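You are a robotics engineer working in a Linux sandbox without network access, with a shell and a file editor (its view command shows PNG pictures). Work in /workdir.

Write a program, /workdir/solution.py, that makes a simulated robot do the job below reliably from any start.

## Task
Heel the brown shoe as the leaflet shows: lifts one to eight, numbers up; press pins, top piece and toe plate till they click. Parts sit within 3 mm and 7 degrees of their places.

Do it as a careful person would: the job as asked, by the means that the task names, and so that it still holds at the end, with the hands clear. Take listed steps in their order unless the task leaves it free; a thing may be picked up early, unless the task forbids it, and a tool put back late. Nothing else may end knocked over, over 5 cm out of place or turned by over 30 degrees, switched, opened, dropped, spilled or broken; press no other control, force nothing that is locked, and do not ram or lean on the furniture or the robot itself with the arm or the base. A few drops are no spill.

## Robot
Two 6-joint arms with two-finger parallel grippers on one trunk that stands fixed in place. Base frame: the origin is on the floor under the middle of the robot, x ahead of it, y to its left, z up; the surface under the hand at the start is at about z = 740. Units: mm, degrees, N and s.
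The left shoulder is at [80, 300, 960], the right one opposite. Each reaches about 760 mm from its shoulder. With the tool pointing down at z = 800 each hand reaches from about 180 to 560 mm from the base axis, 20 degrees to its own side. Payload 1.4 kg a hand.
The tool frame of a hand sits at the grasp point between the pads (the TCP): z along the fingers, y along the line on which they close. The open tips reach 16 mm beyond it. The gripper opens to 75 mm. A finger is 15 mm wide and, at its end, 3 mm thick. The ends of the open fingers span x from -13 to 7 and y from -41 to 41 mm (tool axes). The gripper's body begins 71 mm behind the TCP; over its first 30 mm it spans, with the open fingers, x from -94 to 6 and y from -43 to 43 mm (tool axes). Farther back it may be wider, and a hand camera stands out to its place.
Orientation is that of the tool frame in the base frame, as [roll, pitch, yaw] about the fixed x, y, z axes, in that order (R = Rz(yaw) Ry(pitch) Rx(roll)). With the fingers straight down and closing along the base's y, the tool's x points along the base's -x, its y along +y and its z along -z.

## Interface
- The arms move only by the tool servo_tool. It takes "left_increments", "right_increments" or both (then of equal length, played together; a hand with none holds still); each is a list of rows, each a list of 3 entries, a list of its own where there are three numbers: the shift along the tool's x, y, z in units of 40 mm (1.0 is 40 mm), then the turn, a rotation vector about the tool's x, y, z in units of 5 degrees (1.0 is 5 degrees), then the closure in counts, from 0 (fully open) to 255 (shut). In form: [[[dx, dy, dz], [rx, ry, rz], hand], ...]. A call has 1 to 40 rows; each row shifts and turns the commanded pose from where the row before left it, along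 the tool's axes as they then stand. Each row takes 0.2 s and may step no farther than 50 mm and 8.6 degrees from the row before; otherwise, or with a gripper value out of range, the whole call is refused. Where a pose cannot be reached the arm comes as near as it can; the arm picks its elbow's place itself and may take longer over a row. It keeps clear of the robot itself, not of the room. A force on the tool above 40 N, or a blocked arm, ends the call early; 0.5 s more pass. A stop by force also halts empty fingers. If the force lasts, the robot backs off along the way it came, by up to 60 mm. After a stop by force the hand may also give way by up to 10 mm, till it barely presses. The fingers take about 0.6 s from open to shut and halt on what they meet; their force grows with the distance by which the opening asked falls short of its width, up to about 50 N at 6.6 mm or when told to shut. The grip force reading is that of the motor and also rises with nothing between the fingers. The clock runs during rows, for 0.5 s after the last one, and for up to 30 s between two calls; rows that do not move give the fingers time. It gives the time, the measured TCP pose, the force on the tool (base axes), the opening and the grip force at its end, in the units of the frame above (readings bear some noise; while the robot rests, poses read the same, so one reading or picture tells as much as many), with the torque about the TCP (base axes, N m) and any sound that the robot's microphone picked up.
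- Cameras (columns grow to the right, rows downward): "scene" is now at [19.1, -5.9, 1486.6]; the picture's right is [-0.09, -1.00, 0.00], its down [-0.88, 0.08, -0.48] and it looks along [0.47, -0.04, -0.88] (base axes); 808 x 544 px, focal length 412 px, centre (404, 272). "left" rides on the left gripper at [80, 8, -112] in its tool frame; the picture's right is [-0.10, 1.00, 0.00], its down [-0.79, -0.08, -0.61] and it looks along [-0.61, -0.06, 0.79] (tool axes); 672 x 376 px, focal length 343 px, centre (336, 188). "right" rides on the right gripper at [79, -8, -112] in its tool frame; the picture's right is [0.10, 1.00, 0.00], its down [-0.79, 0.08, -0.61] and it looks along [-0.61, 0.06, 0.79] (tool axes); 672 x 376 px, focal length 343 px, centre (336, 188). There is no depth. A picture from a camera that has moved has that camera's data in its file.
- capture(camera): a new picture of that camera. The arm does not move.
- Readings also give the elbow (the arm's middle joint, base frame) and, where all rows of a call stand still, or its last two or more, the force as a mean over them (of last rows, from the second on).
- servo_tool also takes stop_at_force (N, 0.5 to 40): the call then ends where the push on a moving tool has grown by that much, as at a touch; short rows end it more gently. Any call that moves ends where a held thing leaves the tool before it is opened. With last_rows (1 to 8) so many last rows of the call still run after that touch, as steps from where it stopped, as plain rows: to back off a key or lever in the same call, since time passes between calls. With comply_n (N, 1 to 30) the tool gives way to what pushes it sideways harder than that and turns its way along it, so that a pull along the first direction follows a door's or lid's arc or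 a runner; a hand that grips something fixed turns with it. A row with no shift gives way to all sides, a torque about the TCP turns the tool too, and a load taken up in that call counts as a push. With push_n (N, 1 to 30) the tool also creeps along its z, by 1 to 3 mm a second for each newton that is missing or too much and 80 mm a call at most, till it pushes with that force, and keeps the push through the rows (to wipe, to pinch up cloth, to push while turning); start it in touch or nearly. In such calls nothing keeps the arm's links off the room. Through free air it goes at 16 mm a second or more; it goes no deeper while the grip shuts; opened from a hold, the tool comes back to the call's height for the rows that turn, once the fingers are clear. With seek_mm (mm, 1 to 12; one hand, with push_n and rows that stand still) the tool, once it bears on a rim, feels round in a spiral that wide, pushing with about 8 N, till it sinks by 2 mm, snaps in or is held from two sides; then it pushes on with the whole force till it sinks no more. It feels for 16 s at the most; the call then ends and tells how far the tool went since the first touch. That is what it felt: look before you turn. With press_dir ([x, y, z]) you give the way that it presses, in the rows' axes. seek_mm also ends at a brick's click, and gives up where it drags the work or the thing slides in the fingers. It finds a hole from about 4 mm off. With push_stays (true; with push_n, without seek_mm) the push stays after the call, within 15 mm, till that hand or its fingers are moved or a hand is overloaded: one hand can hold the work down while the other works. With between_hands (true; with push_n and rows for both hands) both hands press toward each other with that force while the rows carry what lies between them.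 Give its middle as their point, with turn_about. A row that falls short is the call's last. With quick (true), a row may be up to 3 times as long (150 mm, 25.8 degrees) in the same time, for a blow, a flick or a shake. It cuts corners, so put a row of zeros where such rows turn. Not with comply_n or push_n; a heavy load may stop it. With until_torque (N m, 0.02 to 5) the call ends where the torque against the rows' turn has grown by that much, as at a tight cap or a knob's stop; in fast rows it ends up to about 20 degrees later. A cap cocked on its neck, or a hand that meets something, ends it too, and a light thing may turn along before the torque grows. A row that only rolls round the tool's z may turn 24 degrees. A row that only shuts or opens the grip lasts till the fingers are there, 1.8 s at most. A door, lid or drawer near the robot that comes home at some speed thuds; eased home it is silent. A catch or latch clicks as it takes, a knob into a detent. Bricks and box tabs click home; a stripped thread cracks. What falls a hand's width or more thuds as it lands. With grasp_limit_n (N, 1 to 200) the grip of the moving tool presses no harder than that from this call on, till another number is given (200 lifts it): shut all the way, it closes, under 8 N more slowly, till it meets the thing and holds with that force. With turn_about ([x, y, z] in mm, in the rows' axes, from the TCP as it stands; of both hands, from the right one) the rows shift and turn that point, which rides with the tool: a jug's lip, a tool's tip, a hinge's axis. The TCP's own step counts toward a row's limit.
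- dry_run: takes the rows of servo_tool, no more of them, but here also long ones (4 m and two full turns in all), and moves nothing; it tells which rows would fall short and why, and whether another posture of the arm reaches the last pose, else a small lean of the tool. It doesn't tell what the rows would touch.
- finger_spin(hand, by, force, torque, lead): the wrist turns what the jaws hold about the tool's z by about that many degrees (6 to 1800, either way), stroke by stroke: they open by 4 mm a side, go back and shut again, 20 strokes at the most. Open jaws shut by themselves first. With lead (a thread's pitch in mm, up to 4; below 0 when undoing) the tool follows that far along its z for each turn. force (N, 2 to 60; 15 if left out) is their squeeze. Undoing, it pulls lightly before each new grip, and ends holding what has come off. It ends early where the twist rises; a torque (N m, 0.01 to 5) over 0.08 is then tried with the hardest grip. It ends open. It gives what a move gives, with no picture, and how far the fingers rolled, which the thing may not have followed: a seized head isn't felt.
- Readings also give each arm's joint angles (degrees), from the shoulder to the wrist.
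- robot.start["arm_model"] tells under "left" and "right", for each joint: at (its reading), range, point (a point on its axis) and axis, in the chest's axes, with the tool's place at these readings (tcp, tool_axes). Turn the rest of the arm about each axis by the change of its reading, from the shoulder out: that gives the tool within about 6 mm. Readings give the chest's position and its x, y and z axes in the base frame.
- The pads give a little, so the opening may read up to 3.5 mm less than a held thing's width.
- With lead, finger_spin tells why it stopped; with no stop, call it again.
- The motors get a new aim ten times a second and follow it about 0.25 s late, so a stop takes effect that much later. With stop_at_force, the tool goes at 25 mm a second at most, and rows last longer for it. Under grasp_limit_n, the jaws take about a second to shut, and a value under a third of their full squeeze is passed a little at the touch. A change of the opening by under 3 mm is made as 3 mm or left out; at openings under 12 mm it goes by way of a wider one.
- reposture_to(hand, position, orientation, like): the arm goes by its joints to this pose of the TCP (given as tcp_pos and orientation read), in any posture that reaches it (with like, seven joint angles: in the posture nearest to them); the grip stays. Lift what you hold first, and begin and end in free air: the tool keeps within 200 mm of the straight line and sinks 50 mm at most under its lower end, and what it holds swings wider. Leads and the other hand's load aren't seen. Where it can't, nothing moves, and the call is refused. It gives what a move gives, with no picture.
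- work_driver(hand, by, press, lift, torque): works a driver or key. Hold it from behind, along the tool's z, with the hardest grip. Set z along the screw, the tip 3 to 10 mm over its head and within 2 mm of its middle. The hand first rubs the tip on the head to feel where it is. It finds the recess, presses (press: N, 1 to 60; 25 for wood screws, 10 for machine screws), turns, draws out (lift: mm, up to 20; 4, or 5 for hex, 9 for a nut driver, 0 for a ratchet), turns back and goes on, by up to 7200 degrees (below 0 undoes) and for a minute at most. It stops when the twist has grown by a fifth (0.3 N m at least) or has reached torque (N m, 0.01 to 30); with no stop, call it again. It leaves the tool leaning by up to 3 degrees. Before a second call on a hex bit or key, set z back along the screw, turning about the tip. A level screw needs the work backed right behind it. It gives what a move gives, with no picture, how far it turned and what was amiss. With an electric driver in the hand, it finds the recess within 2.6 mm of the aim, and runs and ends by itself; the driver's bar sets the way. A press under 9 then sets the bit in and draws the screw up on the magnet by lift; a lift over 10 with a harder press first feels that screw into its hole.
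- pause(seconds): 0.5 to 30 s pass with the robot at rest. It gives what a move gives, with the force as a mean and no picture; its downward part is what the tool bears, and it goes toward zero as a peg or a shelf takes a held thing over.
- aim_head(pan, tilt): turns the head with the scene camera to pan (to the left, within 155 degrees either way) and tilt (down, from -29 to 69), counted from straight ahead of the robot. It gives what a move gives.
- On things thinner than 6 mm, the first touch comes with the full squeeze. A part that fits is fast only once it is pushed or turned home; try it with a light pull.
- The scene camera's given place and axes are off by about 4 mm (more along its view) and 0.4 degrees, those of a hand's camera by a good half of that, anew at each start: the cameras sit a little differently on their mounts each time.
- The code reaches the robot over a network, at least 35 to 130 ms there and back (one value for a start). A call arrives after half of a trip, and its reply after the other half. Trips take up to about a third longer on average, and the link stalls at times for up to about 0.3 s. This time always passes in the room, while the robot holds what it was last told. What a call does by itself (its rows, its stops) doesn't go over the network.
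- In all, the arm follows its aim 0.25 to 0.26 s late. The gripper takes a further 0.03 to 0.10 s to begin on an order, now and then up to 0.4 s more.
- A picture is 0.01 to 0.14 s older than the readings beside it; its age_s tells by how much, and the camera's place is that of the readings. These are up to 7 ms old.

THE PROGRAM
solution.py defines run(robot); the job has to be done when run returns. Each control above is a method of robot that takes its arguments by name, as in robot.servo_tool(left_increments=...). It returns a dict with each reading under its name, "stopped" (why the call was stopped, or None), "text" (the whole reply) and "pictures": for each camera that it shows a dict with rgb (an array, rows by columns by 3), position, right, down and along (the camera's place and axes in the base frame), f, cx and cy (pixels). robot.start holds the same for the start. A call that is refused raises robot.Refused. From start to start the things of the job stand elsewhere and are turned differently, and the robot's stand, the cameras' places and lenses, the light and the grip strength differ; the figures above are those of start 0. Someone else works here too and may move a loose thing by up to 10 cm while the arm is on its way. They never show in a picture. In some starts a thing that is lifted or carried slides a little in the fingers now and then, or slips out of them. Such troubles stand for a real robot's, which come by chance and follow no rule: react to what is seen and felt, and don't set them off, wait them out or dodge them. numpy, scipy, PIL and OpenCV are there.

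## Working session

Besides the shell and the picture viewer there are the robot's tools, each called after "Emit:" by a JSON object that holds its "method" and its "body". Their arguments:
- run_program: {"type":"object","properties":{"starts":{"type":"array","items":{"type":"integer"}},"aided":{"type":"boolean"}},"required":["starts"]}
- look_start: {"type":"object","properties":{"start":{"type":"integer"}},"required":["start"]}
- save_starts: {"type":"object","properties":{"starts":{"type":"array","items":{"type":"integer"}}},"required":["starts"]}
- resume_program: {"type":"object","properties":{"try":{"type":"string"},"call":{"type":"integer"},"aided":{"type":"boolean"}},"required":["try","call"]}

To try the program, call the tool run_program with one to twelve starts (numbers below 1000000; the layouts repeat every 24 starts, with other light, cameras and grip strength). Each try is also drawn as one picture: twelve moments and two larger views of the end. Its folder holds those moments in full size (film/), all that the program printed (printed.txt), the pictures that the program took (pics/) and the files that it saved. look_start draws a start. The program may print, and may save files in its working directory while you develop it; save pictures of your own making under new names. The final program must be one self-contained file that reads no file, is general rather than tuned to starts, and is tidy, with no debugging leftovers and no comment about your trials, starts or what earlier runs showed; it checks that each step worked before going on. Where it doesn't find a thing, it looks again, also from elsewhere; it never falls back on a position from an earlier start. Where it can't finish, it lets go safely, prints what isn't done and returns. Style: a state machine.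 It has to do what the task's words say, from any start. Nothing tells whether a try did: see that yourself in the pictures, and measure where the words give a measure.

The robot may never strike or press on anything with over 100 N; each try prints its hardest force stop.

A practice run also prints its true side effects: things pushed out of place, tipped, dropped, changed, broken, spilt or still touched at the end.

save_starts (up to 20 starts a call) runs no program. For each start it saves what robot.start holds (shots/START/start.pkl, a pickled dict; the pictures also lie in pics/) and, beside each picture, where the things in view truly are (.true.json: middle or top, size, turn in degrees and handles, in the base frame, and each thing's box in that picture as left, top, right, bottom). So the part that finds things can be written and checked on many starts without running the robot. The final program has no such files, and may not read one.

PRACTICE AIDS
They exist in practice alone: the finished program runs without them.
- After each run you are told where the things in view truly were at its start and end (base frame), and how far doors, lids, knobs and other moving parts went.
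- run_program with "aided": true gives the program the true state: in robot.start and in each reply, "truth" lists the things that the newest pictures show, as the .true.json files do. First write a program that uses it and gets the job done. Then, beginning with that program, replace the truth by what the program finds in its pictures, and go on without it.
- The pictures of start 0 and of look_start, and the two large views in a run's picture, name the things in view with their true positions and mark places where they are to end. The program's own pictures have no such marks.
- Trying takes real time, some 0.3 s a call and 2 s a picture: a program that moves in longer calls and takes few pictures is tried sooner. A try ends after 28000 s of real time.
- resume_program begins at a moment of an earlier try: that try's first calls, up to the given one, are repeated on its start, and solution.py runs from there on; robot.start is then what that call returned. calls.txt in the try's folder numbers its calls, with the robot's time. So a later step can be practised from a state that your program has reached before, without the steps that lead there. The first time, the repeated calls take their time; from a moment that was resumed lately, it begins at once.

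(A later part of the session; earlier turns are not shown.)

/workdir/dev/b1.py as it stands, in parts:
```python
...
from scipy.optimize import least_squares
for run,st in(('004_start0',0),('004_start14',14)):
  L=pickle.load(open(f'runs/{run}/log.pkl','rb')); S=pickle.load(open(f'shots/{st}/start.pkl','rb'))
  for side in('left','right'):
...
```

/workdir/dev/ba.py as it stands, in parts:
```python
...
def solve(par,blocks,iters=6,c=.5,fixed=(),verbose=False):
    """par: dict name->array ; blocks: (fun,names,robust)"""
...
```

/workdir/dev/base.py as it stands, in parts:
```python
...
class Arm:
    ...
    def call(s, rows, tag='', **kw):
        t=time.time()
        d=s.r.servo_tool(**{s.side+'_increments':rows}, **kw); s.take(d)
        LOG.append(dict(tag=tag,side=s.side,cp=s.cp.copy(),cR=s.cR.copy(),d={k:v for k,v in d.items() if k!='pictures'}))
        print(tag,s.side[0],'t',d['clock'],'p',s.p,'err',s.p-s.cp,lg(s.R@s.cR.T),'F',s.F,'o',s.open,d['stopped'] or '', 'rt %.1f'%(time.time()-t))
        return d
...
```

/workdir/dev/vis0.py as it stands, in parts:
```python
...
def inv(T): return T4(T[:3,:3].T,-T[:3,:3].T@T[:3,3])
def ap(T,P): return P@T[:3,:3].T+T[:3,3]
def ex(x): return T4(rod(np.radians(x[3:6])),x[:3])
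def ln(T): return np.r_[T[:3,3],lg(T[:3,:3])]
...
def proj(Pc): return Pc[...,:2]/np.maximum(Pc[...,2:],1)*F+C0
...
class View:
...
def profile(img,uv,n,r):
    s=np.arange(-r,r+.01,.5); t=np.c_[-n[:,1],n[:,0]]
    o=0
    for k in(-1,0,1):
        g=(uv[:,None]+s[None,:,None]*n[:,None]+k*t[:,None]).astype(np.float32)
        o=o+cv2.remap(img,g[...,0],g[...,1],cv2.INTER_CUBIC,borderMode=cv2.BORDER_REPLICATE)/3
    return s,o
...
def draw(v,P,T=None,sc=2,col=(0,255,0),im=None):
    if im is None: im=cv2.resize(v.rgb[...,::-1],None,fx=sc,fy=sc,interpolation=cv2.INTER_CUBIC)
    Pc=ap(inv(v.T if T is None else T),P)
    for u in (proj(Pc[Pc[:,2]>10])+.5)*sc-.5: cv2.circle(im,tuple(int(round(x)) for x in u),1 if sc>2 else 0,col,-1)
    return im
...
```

View /workdir/v/s.png

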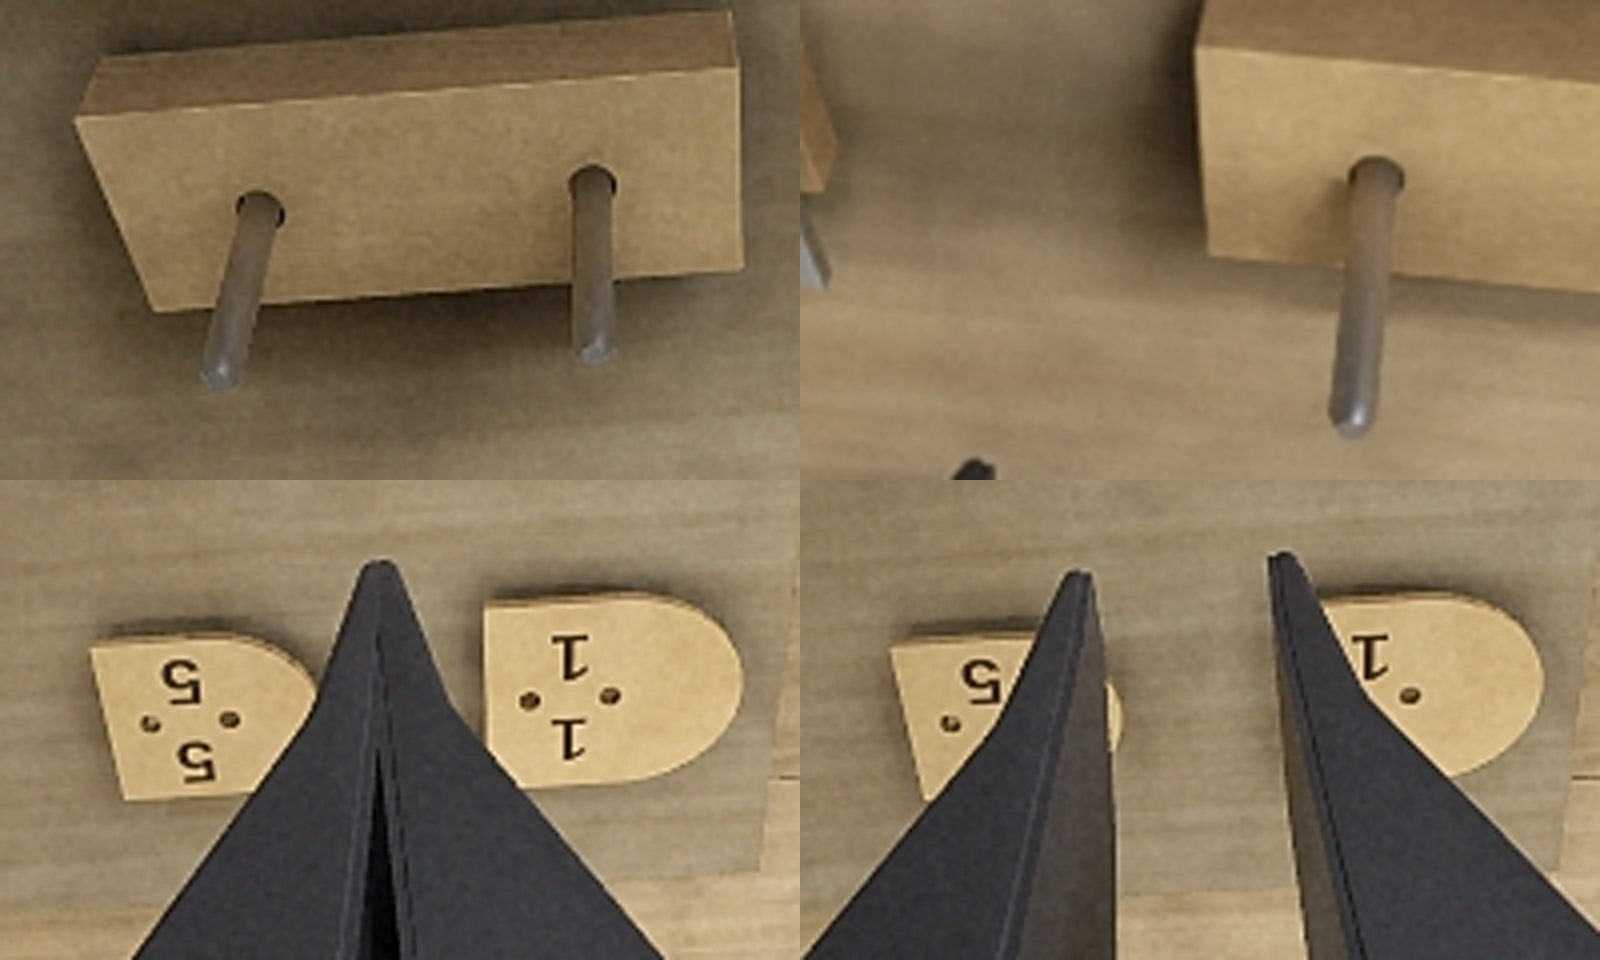

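```bash
cd /workdir; cat > dev/b3.py <<'E'
from vis0 import *
Vs=[]
for run,st in(('004_start0',0),('004_start14',14)):
    L=pickle.load(open(f'runs/{run}/log.pkl','rb'))
    for e in L:
        if 'pic' in e and e['tag']=='grip': v=View(e); v.key=(st,v.side); Vs.append(v)
ng=len(Vs)
for st in range(32):
    S=pickle.load(open(f'shots/{st}/start.pkl','rb'))
    for side in('left','right'): v=View(dict(pic=S['pictures'][side],side=side,d=S)); v.key=(st,side); Vs.append(v)
keys=sorted({v.key for v in Vs}); 
for v in Vs: v.M=inv(v.tool)@v.T0; v.I=v.img
print(np.array([ln(v.M) for v in Vs if v.side=='left']).std(0), ln(Vs[0].M), {v.e['pic']['f'] for v in Vs})
X=np.array([[5,2.7,14.5],[7,7,-7],[7,21,-45], [5,.5,16],[5,1.8,16], [1,0,14],[-13,.5,-5],[-45,1.5,-45.]])
SEG=[(0,1,8),(1,2,14),(3,4,3),(5,6,8),(6,7,10)]
def pts(X):
    P=[];T=[]
    for a,b,n in SEG:
        t=(np.arange(n)+.5)/n; P.append(X[a]+t[:,None]*(X[b]-X[a])); T.append(np.tile((X[b]-X[a])/np.linalg.norm(X[b]-X[a]),(n,1)))
    return np.vstack(P),np.vstack(T)
def both(X,o):
    P,T=pts(X); P=P+[0,o/2,0]; return np.vstack([P,P*[1,-1,1]]),np.vstack([T,T*[1,-1,1]])
E={k:np.zeros(6) for k in keys}; X0=X.copy()
def meas(v,r):
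    P,T=both(X,v.open); C=inv(v.M@ex(E[v.key])); uv=proj(ap(C,P)); t=proj(ap(C,P+.1*T))-uv; t/=np.linalg.norm(t,axis=1)[:,None]; n=np.c_[-t[:,1],t[:,0]]
    sg=np.r_[np.full(22,-1),np.full(3,-1),np.full(18,1)]; n=n*np.r_[sg,-sg][:,None]
    s,o=profile(v.I,uv,n,r+1); o=o.mean(2); g=o[:,2:]-o[:,:-2]; s=s[1:-1]; j=g[:,1:-1].argmax(1)+1; i=np.arange(len(j)); a,b,c=g[i,j-1],g[i,j],g[i,j+1]
    d=s[j]+np.clip(.25*(a-c)/np.minimum(a-2*b+c,-1e-6),-.5,.5); ok=b>6
    if v.open<15: ok&=np.tile(np.arange(43)<25,2)
    v.ob=(ok,(uv+d[:,None]*n)[ok],n[ok])
def res(v,X,e):
    ok,m,n=v.ob; return ((proj(ap(inv(v.M@ex(e)),both(X,v.open)[0][ok]))-m)*n).sum(1)
W=np.array([.15,.15,.15,.8,.8,.8])
for r in(16,12,8,5,3,2,2,2):
    for v in Vs: meas(v,r)
    for it in range(3):
        n=24+6*len(keys); H=np.zeros((n,n)); b=np.zeros(n)
        for v in Vs:
            k=24+6*keys.index(v.key); x=np.r_[X.ravel(),E[v.key]]; f=lambda x:res(v,x[:24].reshape(8,3),x[24:]); r0=f(x)
            J=np.array([(f(x+1e-3*d)-r0)/1e-3 for d in np.eye(30)]).T; w=1/(1+(r0/(r/5))**2); ix=np.r_[:24,k:k+6]
            H[np.ix_(ix,ix)]+=J.T@(J*w[:,None]); b[ix]-=J.T@(w*r0)
        pw=np.r_[np.full(24,.5),np.tile(W,len(keys))]**2; x=np.r_[(X-X0).ravel(),np.concatenate([E[k] for k in keys])]
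        d=np.linalg.solve(H+np.diag(pw),b-pw*x); X=X+d[:24].reshape(8,3)
        for i,k in enumerate(keys): E[k]=E[k]+d[24+6*i:30+6*i]
    print(r,np.median(np.abs(np.concatenate([res(v,X,E[v.key]) for v in Vs]))))
print(X); A=np.array(list(E.values())); print(A.mean(0),A.std(0)); print([E[k] for k in keys if k[0] in(0,14)])
ims=[draw(v,both(X,v.open)[0],v.M@ex(E[v.key]),3)[330:930,350:1750] for v in (Vs[1],Vs[ng+7])]
cv2.imwrite('v/s.png',np.vstack(ims))
E
PYTHONPATH=dev python dev/b3.py
```

```text
Traceback (most recent call last):
  File "/workdir/dev/b3.py", line 1, in <module>
    from vis0 import *
  File "/workdir/dev/vis0.py", line 2, in <module>
    from kin import *
  File "/workdir/dev/kin.py", line 2, in <module>
    from base import *
  File "/workdir/dev/base.py", line 1, in <module>
    import numpy as np, pickle, time, cv2
ModuleNotFoundError: No module named 'cv2'
```

View /workdir/v/s.png

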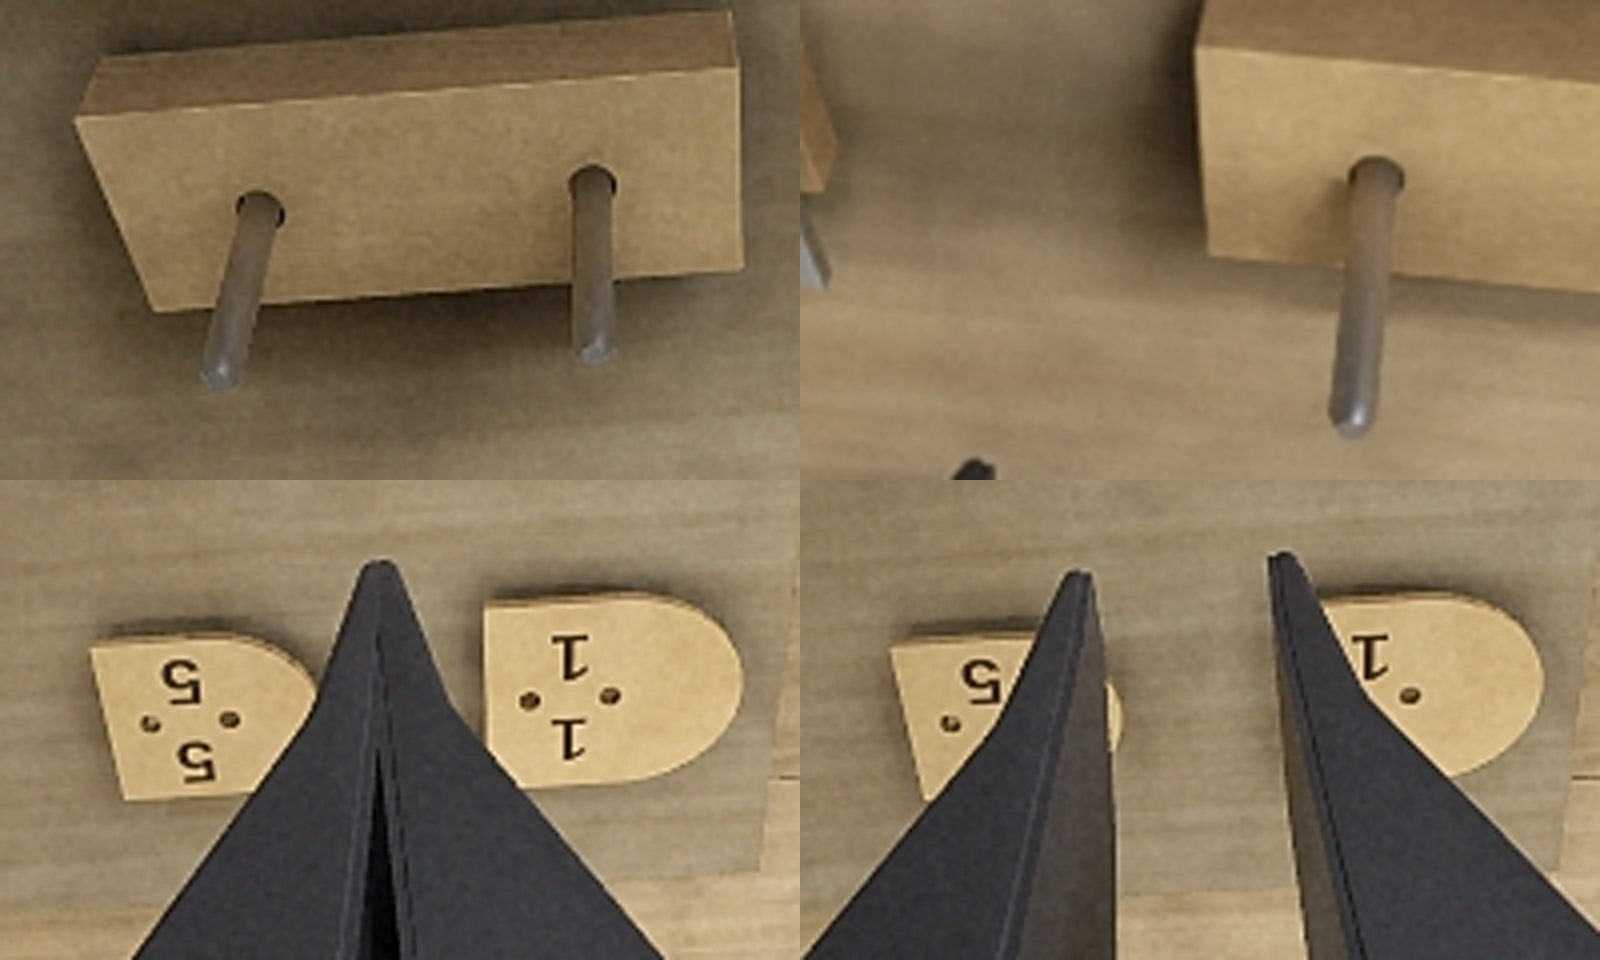

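```bash
cd /workdir; time python dev/b3.py
```

```text
[0.6  0.57 0.22 0.08 0.08 0.05] [  79.39    6.73 -113.66  -28.38  -31.24   91.74] {343.1}
16 0.32072770147807006
12 0.2462963336638444
8 0.10420795201961003
5 0.10797566361038627
3 0.09856983820791321
2 0.09241443429792184
2 0.09105663056297636
2 0.08905389624809679
[[  7.3    2.31  14.42]
 [  7.46   7.22 -13.6 ]
 [  7.85  20.09 -45.31]
 [  4.96  -0.85  14.99]
 [  5.24   0.73  15.51]
 [ -1.22  -0.04  16.08]
 [-15.65  -0.09   0.59]
 [-50.77   2.06 -39.97]]
[ 0.2  -0.47 -1.27 -0.02 -0.06  0.  ] [1.28 1.39 2.66 0.15 0.18 0.17]
[array([ 0.55,  0.64, -2.14,  0.11, -0.02,  0.31]), array([ 2.35, -0.08, -0.97,  0.04, -0.66,  0.29]), array([-1.15, -2.75,  0.15, -0.26, -0.05, -0.18]), array([-0.1 , -0.03, -5.07, -0.2 ,  0.41, -0.55])]
real	0m8.274s
user	0m7.959s
sys	0m0.332s
```

View /workdir/v/s.png

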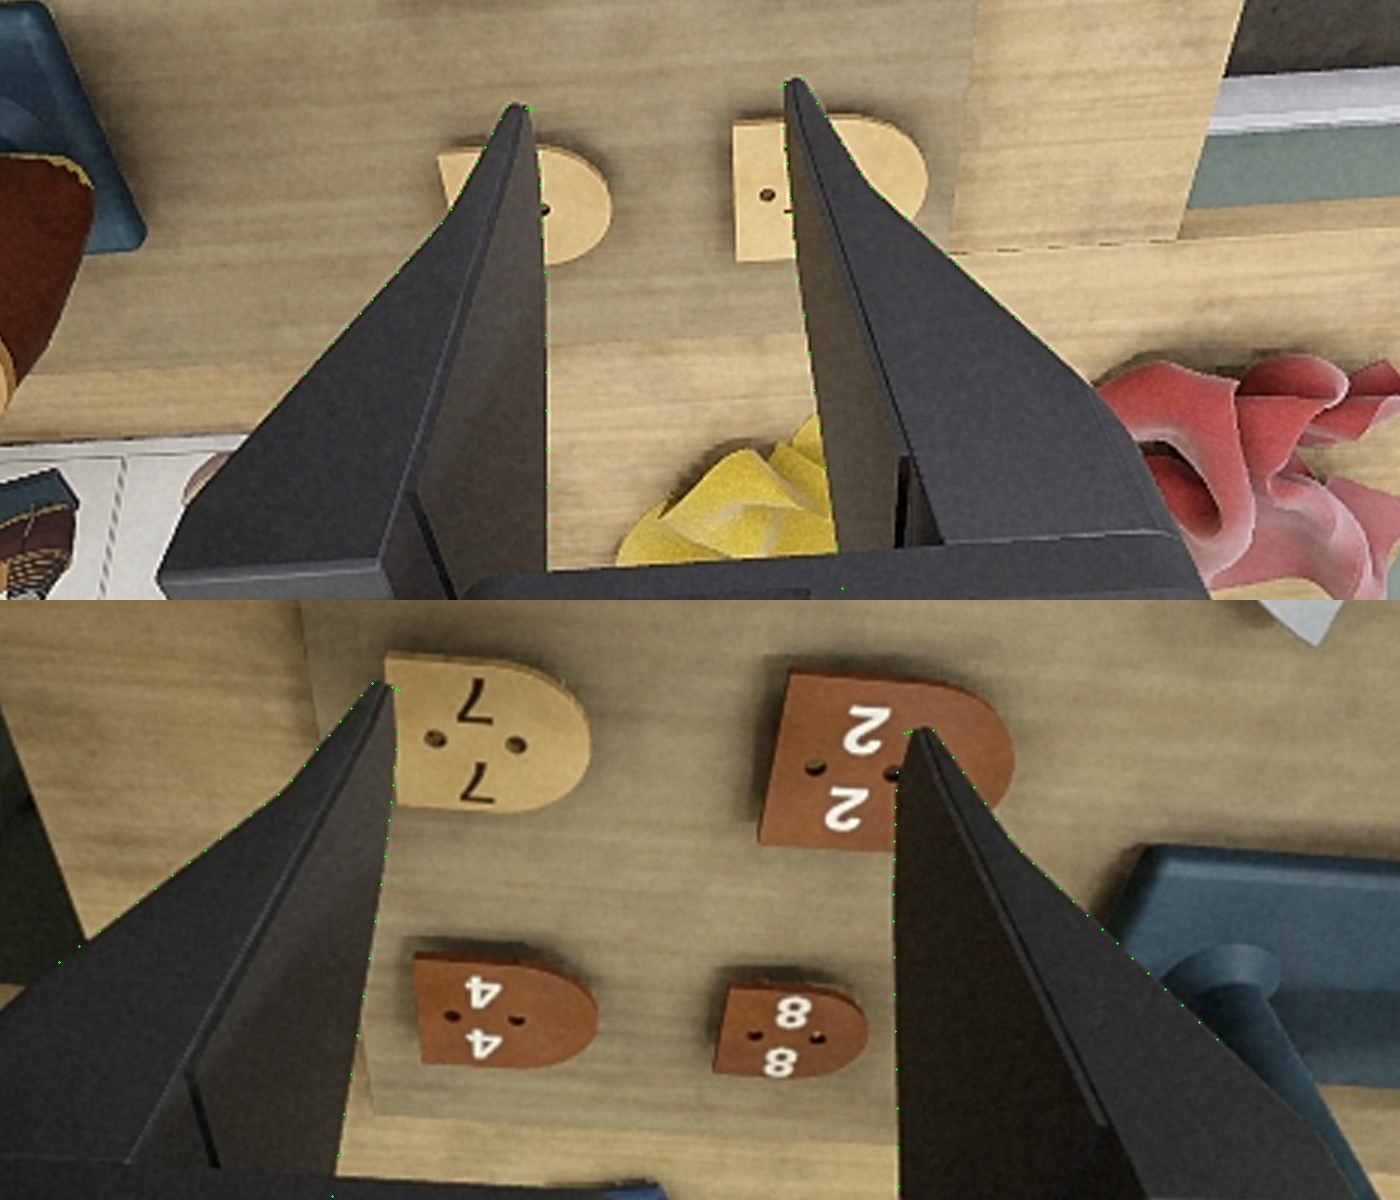

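```bash
cd /workdir; cat > dev/b4.py <<'E'
from vis0 import *
V,par,vi,R,JJ,cam,counts=pickle.load(open('dev/a11.pkl','rb'))
S=par['V'][vi['sole']]; S=np.c_[S[:,1]-16.14,-(S[:,0]-500.25),S[:,2]-871.4]
print(' '.join('%.1f,%.1f,%.1f;'%tuple(p) for p in S))
for k in('top',1,8): 
    S=par['V'][vi[k]]; print(k,' '.join('%.1f,%.1f;'%tuple(p[:2]) for p in S),S[0,2])
E
python dev/b4.py; grep -n "thick\|4\.5\|low" dev/a11.py | head
```

```text
-124.7,46.4,36.0; -133.2,47.5,36.1; -143.4,48.0,36.1; -149.3,47.7,36.1; -156.1,47.1,36.1; -166.4,45.5,36.1; -176.4,43.3,36.1; -180.8,41.8,36.1; -188.7,38.8,36.1; -197.6,34.9,36.1; -203.5,32.0,36.1; -211.2,27.9,36.1; -218.2,23.6,36.1; -225.0,19.3,36.1; -229.5,15.4,36.1; -233.6,9.7,36.1; -233.6,-1.4,36.1; -233.6,-10.0,36.1; -233.5,-15.7,36.1; -228.4,-23.4,36.1; -221.1,-28.5,36.1; -213.1,-33.1,36.1; -206.8,-36.2,36.1; -198.8,-39.7,36.1; -190.6,-42.6,36.1; -183.7,-44.6,36.1; -177.1,-46.2,36.1; -167.5,-46.7,36.1; -159.8,-46.7,36.1; -151.5,-46.5,36.1; -144.1,-46.2,36.1; -133.3,-44.1,36.1; -127.9,-41.7,36.1; -122.5,-39.2,36.2; -112.9,-34.8,34.6; -105.1,-32.0,32.0; -98.0,-29.2,29.2; -89.4,-26.3,24.9; -84.2,-24.8,22.3; -75.8,-24.0,17.6; -65.9,-24.4,12.2; -56.9,-25.2,7.7; -48.7,-26.1,4.3; -41.7,-26.9,2.0; -34.5,-28.0,0.7; -25.8,-29.8,-0.0; -17.3,-31.5,-0.0; -9.6,-32.6,-0.0; -0.5,-32.7,-0.0; 7.4,-32.7,-0.0; 15.5,-32.6,-0.0; 23.2,-32.5,-0.0; 31.4,-30.3,-0.0; 39.6,-25.8,-0.0; 44.4,-21.6,-0.0; 48.3,-15.5,-0.0; 51.4,-5.9,-0.0; 51.5,5.4,-0.0; 50.2,10.5,-0.0; 47.4,17.7,-0.0; 41.8,24.7,-0.0; 32.2,30.3,-0.0; 27.5,31.7,-0.0; 22.9,32.9,-0.0; 11.2,34.0,-0.0; 2.8,34.5,-0.0; -5.3,34.6,-0.0; -12.9,34.5,-0.0; -21.1,34.2,-0.0; -29.2,34.0,0.1; -37.4,33.7,1.0; -45.7,33.8,3.4; -54.1,34.1,6.5; -62.4,34.5,10.2; -70.5,35.2,14.6; -78.3,36.1,19.1; -85.6,37.6,23.1; -93.7,39.8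,27.2; -101.3,42.0,30.6; -109.2,43.8,33.4; -117.8,45.4,35.6;
top 323.1,5.2; 366.9,5.2; 366.9,32.1; 365.8,37.7; 363.6,42.8; 360.2,47.5; 355.8,51.1; 350.6,53.5; 344.8,54.3; 339.2,53.5; 333.9,51.0; 329.5,47.2; 326.1,42.5; 324.2,37.6; 323.1,32.2; 765.4669845963577
1 510.0,270.0; 569.8,270.0; 569.8,309.5; 568.5,317.1; 565.3,324.6; 561.0,330.6; 554.9,335.6; 548.0,338.8; 540.1,340.0; 532.6,339.0; 525.2,335.8; 518.9,330.5; 514.5,324.5; 511.3,316.9; 510.0,308.9; 761.9948704371049
8 517.0,-315.0; 562.8,-315.0; 563.1,-287.6; 561.7,-280.5; 559.3,-275.0; 556.1,-270.6; 551.8,-266.8; 546.3,-264.3; 540.5,-263.3; 534.9,-263.9; 529.1,-266.2; 523.9,-270.5; 520.6,-274.7; 518.2,-280.3; 517.0,-286.2; 761.9967271888327
18:polys={'sole':(S,4.5),'plate':(z3(pl,761),3),'block':(z3(np.array([(330,-130),(360,-130),(360,-45),(330,-45)]),765),16),'top':(D(345,5,49,44,765),7),**{k:(BRR[k],4) for k in BR}}
40:            for low,uu,ok in((0,u0,((fac<0)|big)&up),(1,u1,big)):
44:                E.append(np.c_[np.full(len(j),i),np.full(len(j),ni),a[seg[j]],b[seg[j]],f[j],np.full(len(j),low),m,nn[j],N[j]])
```

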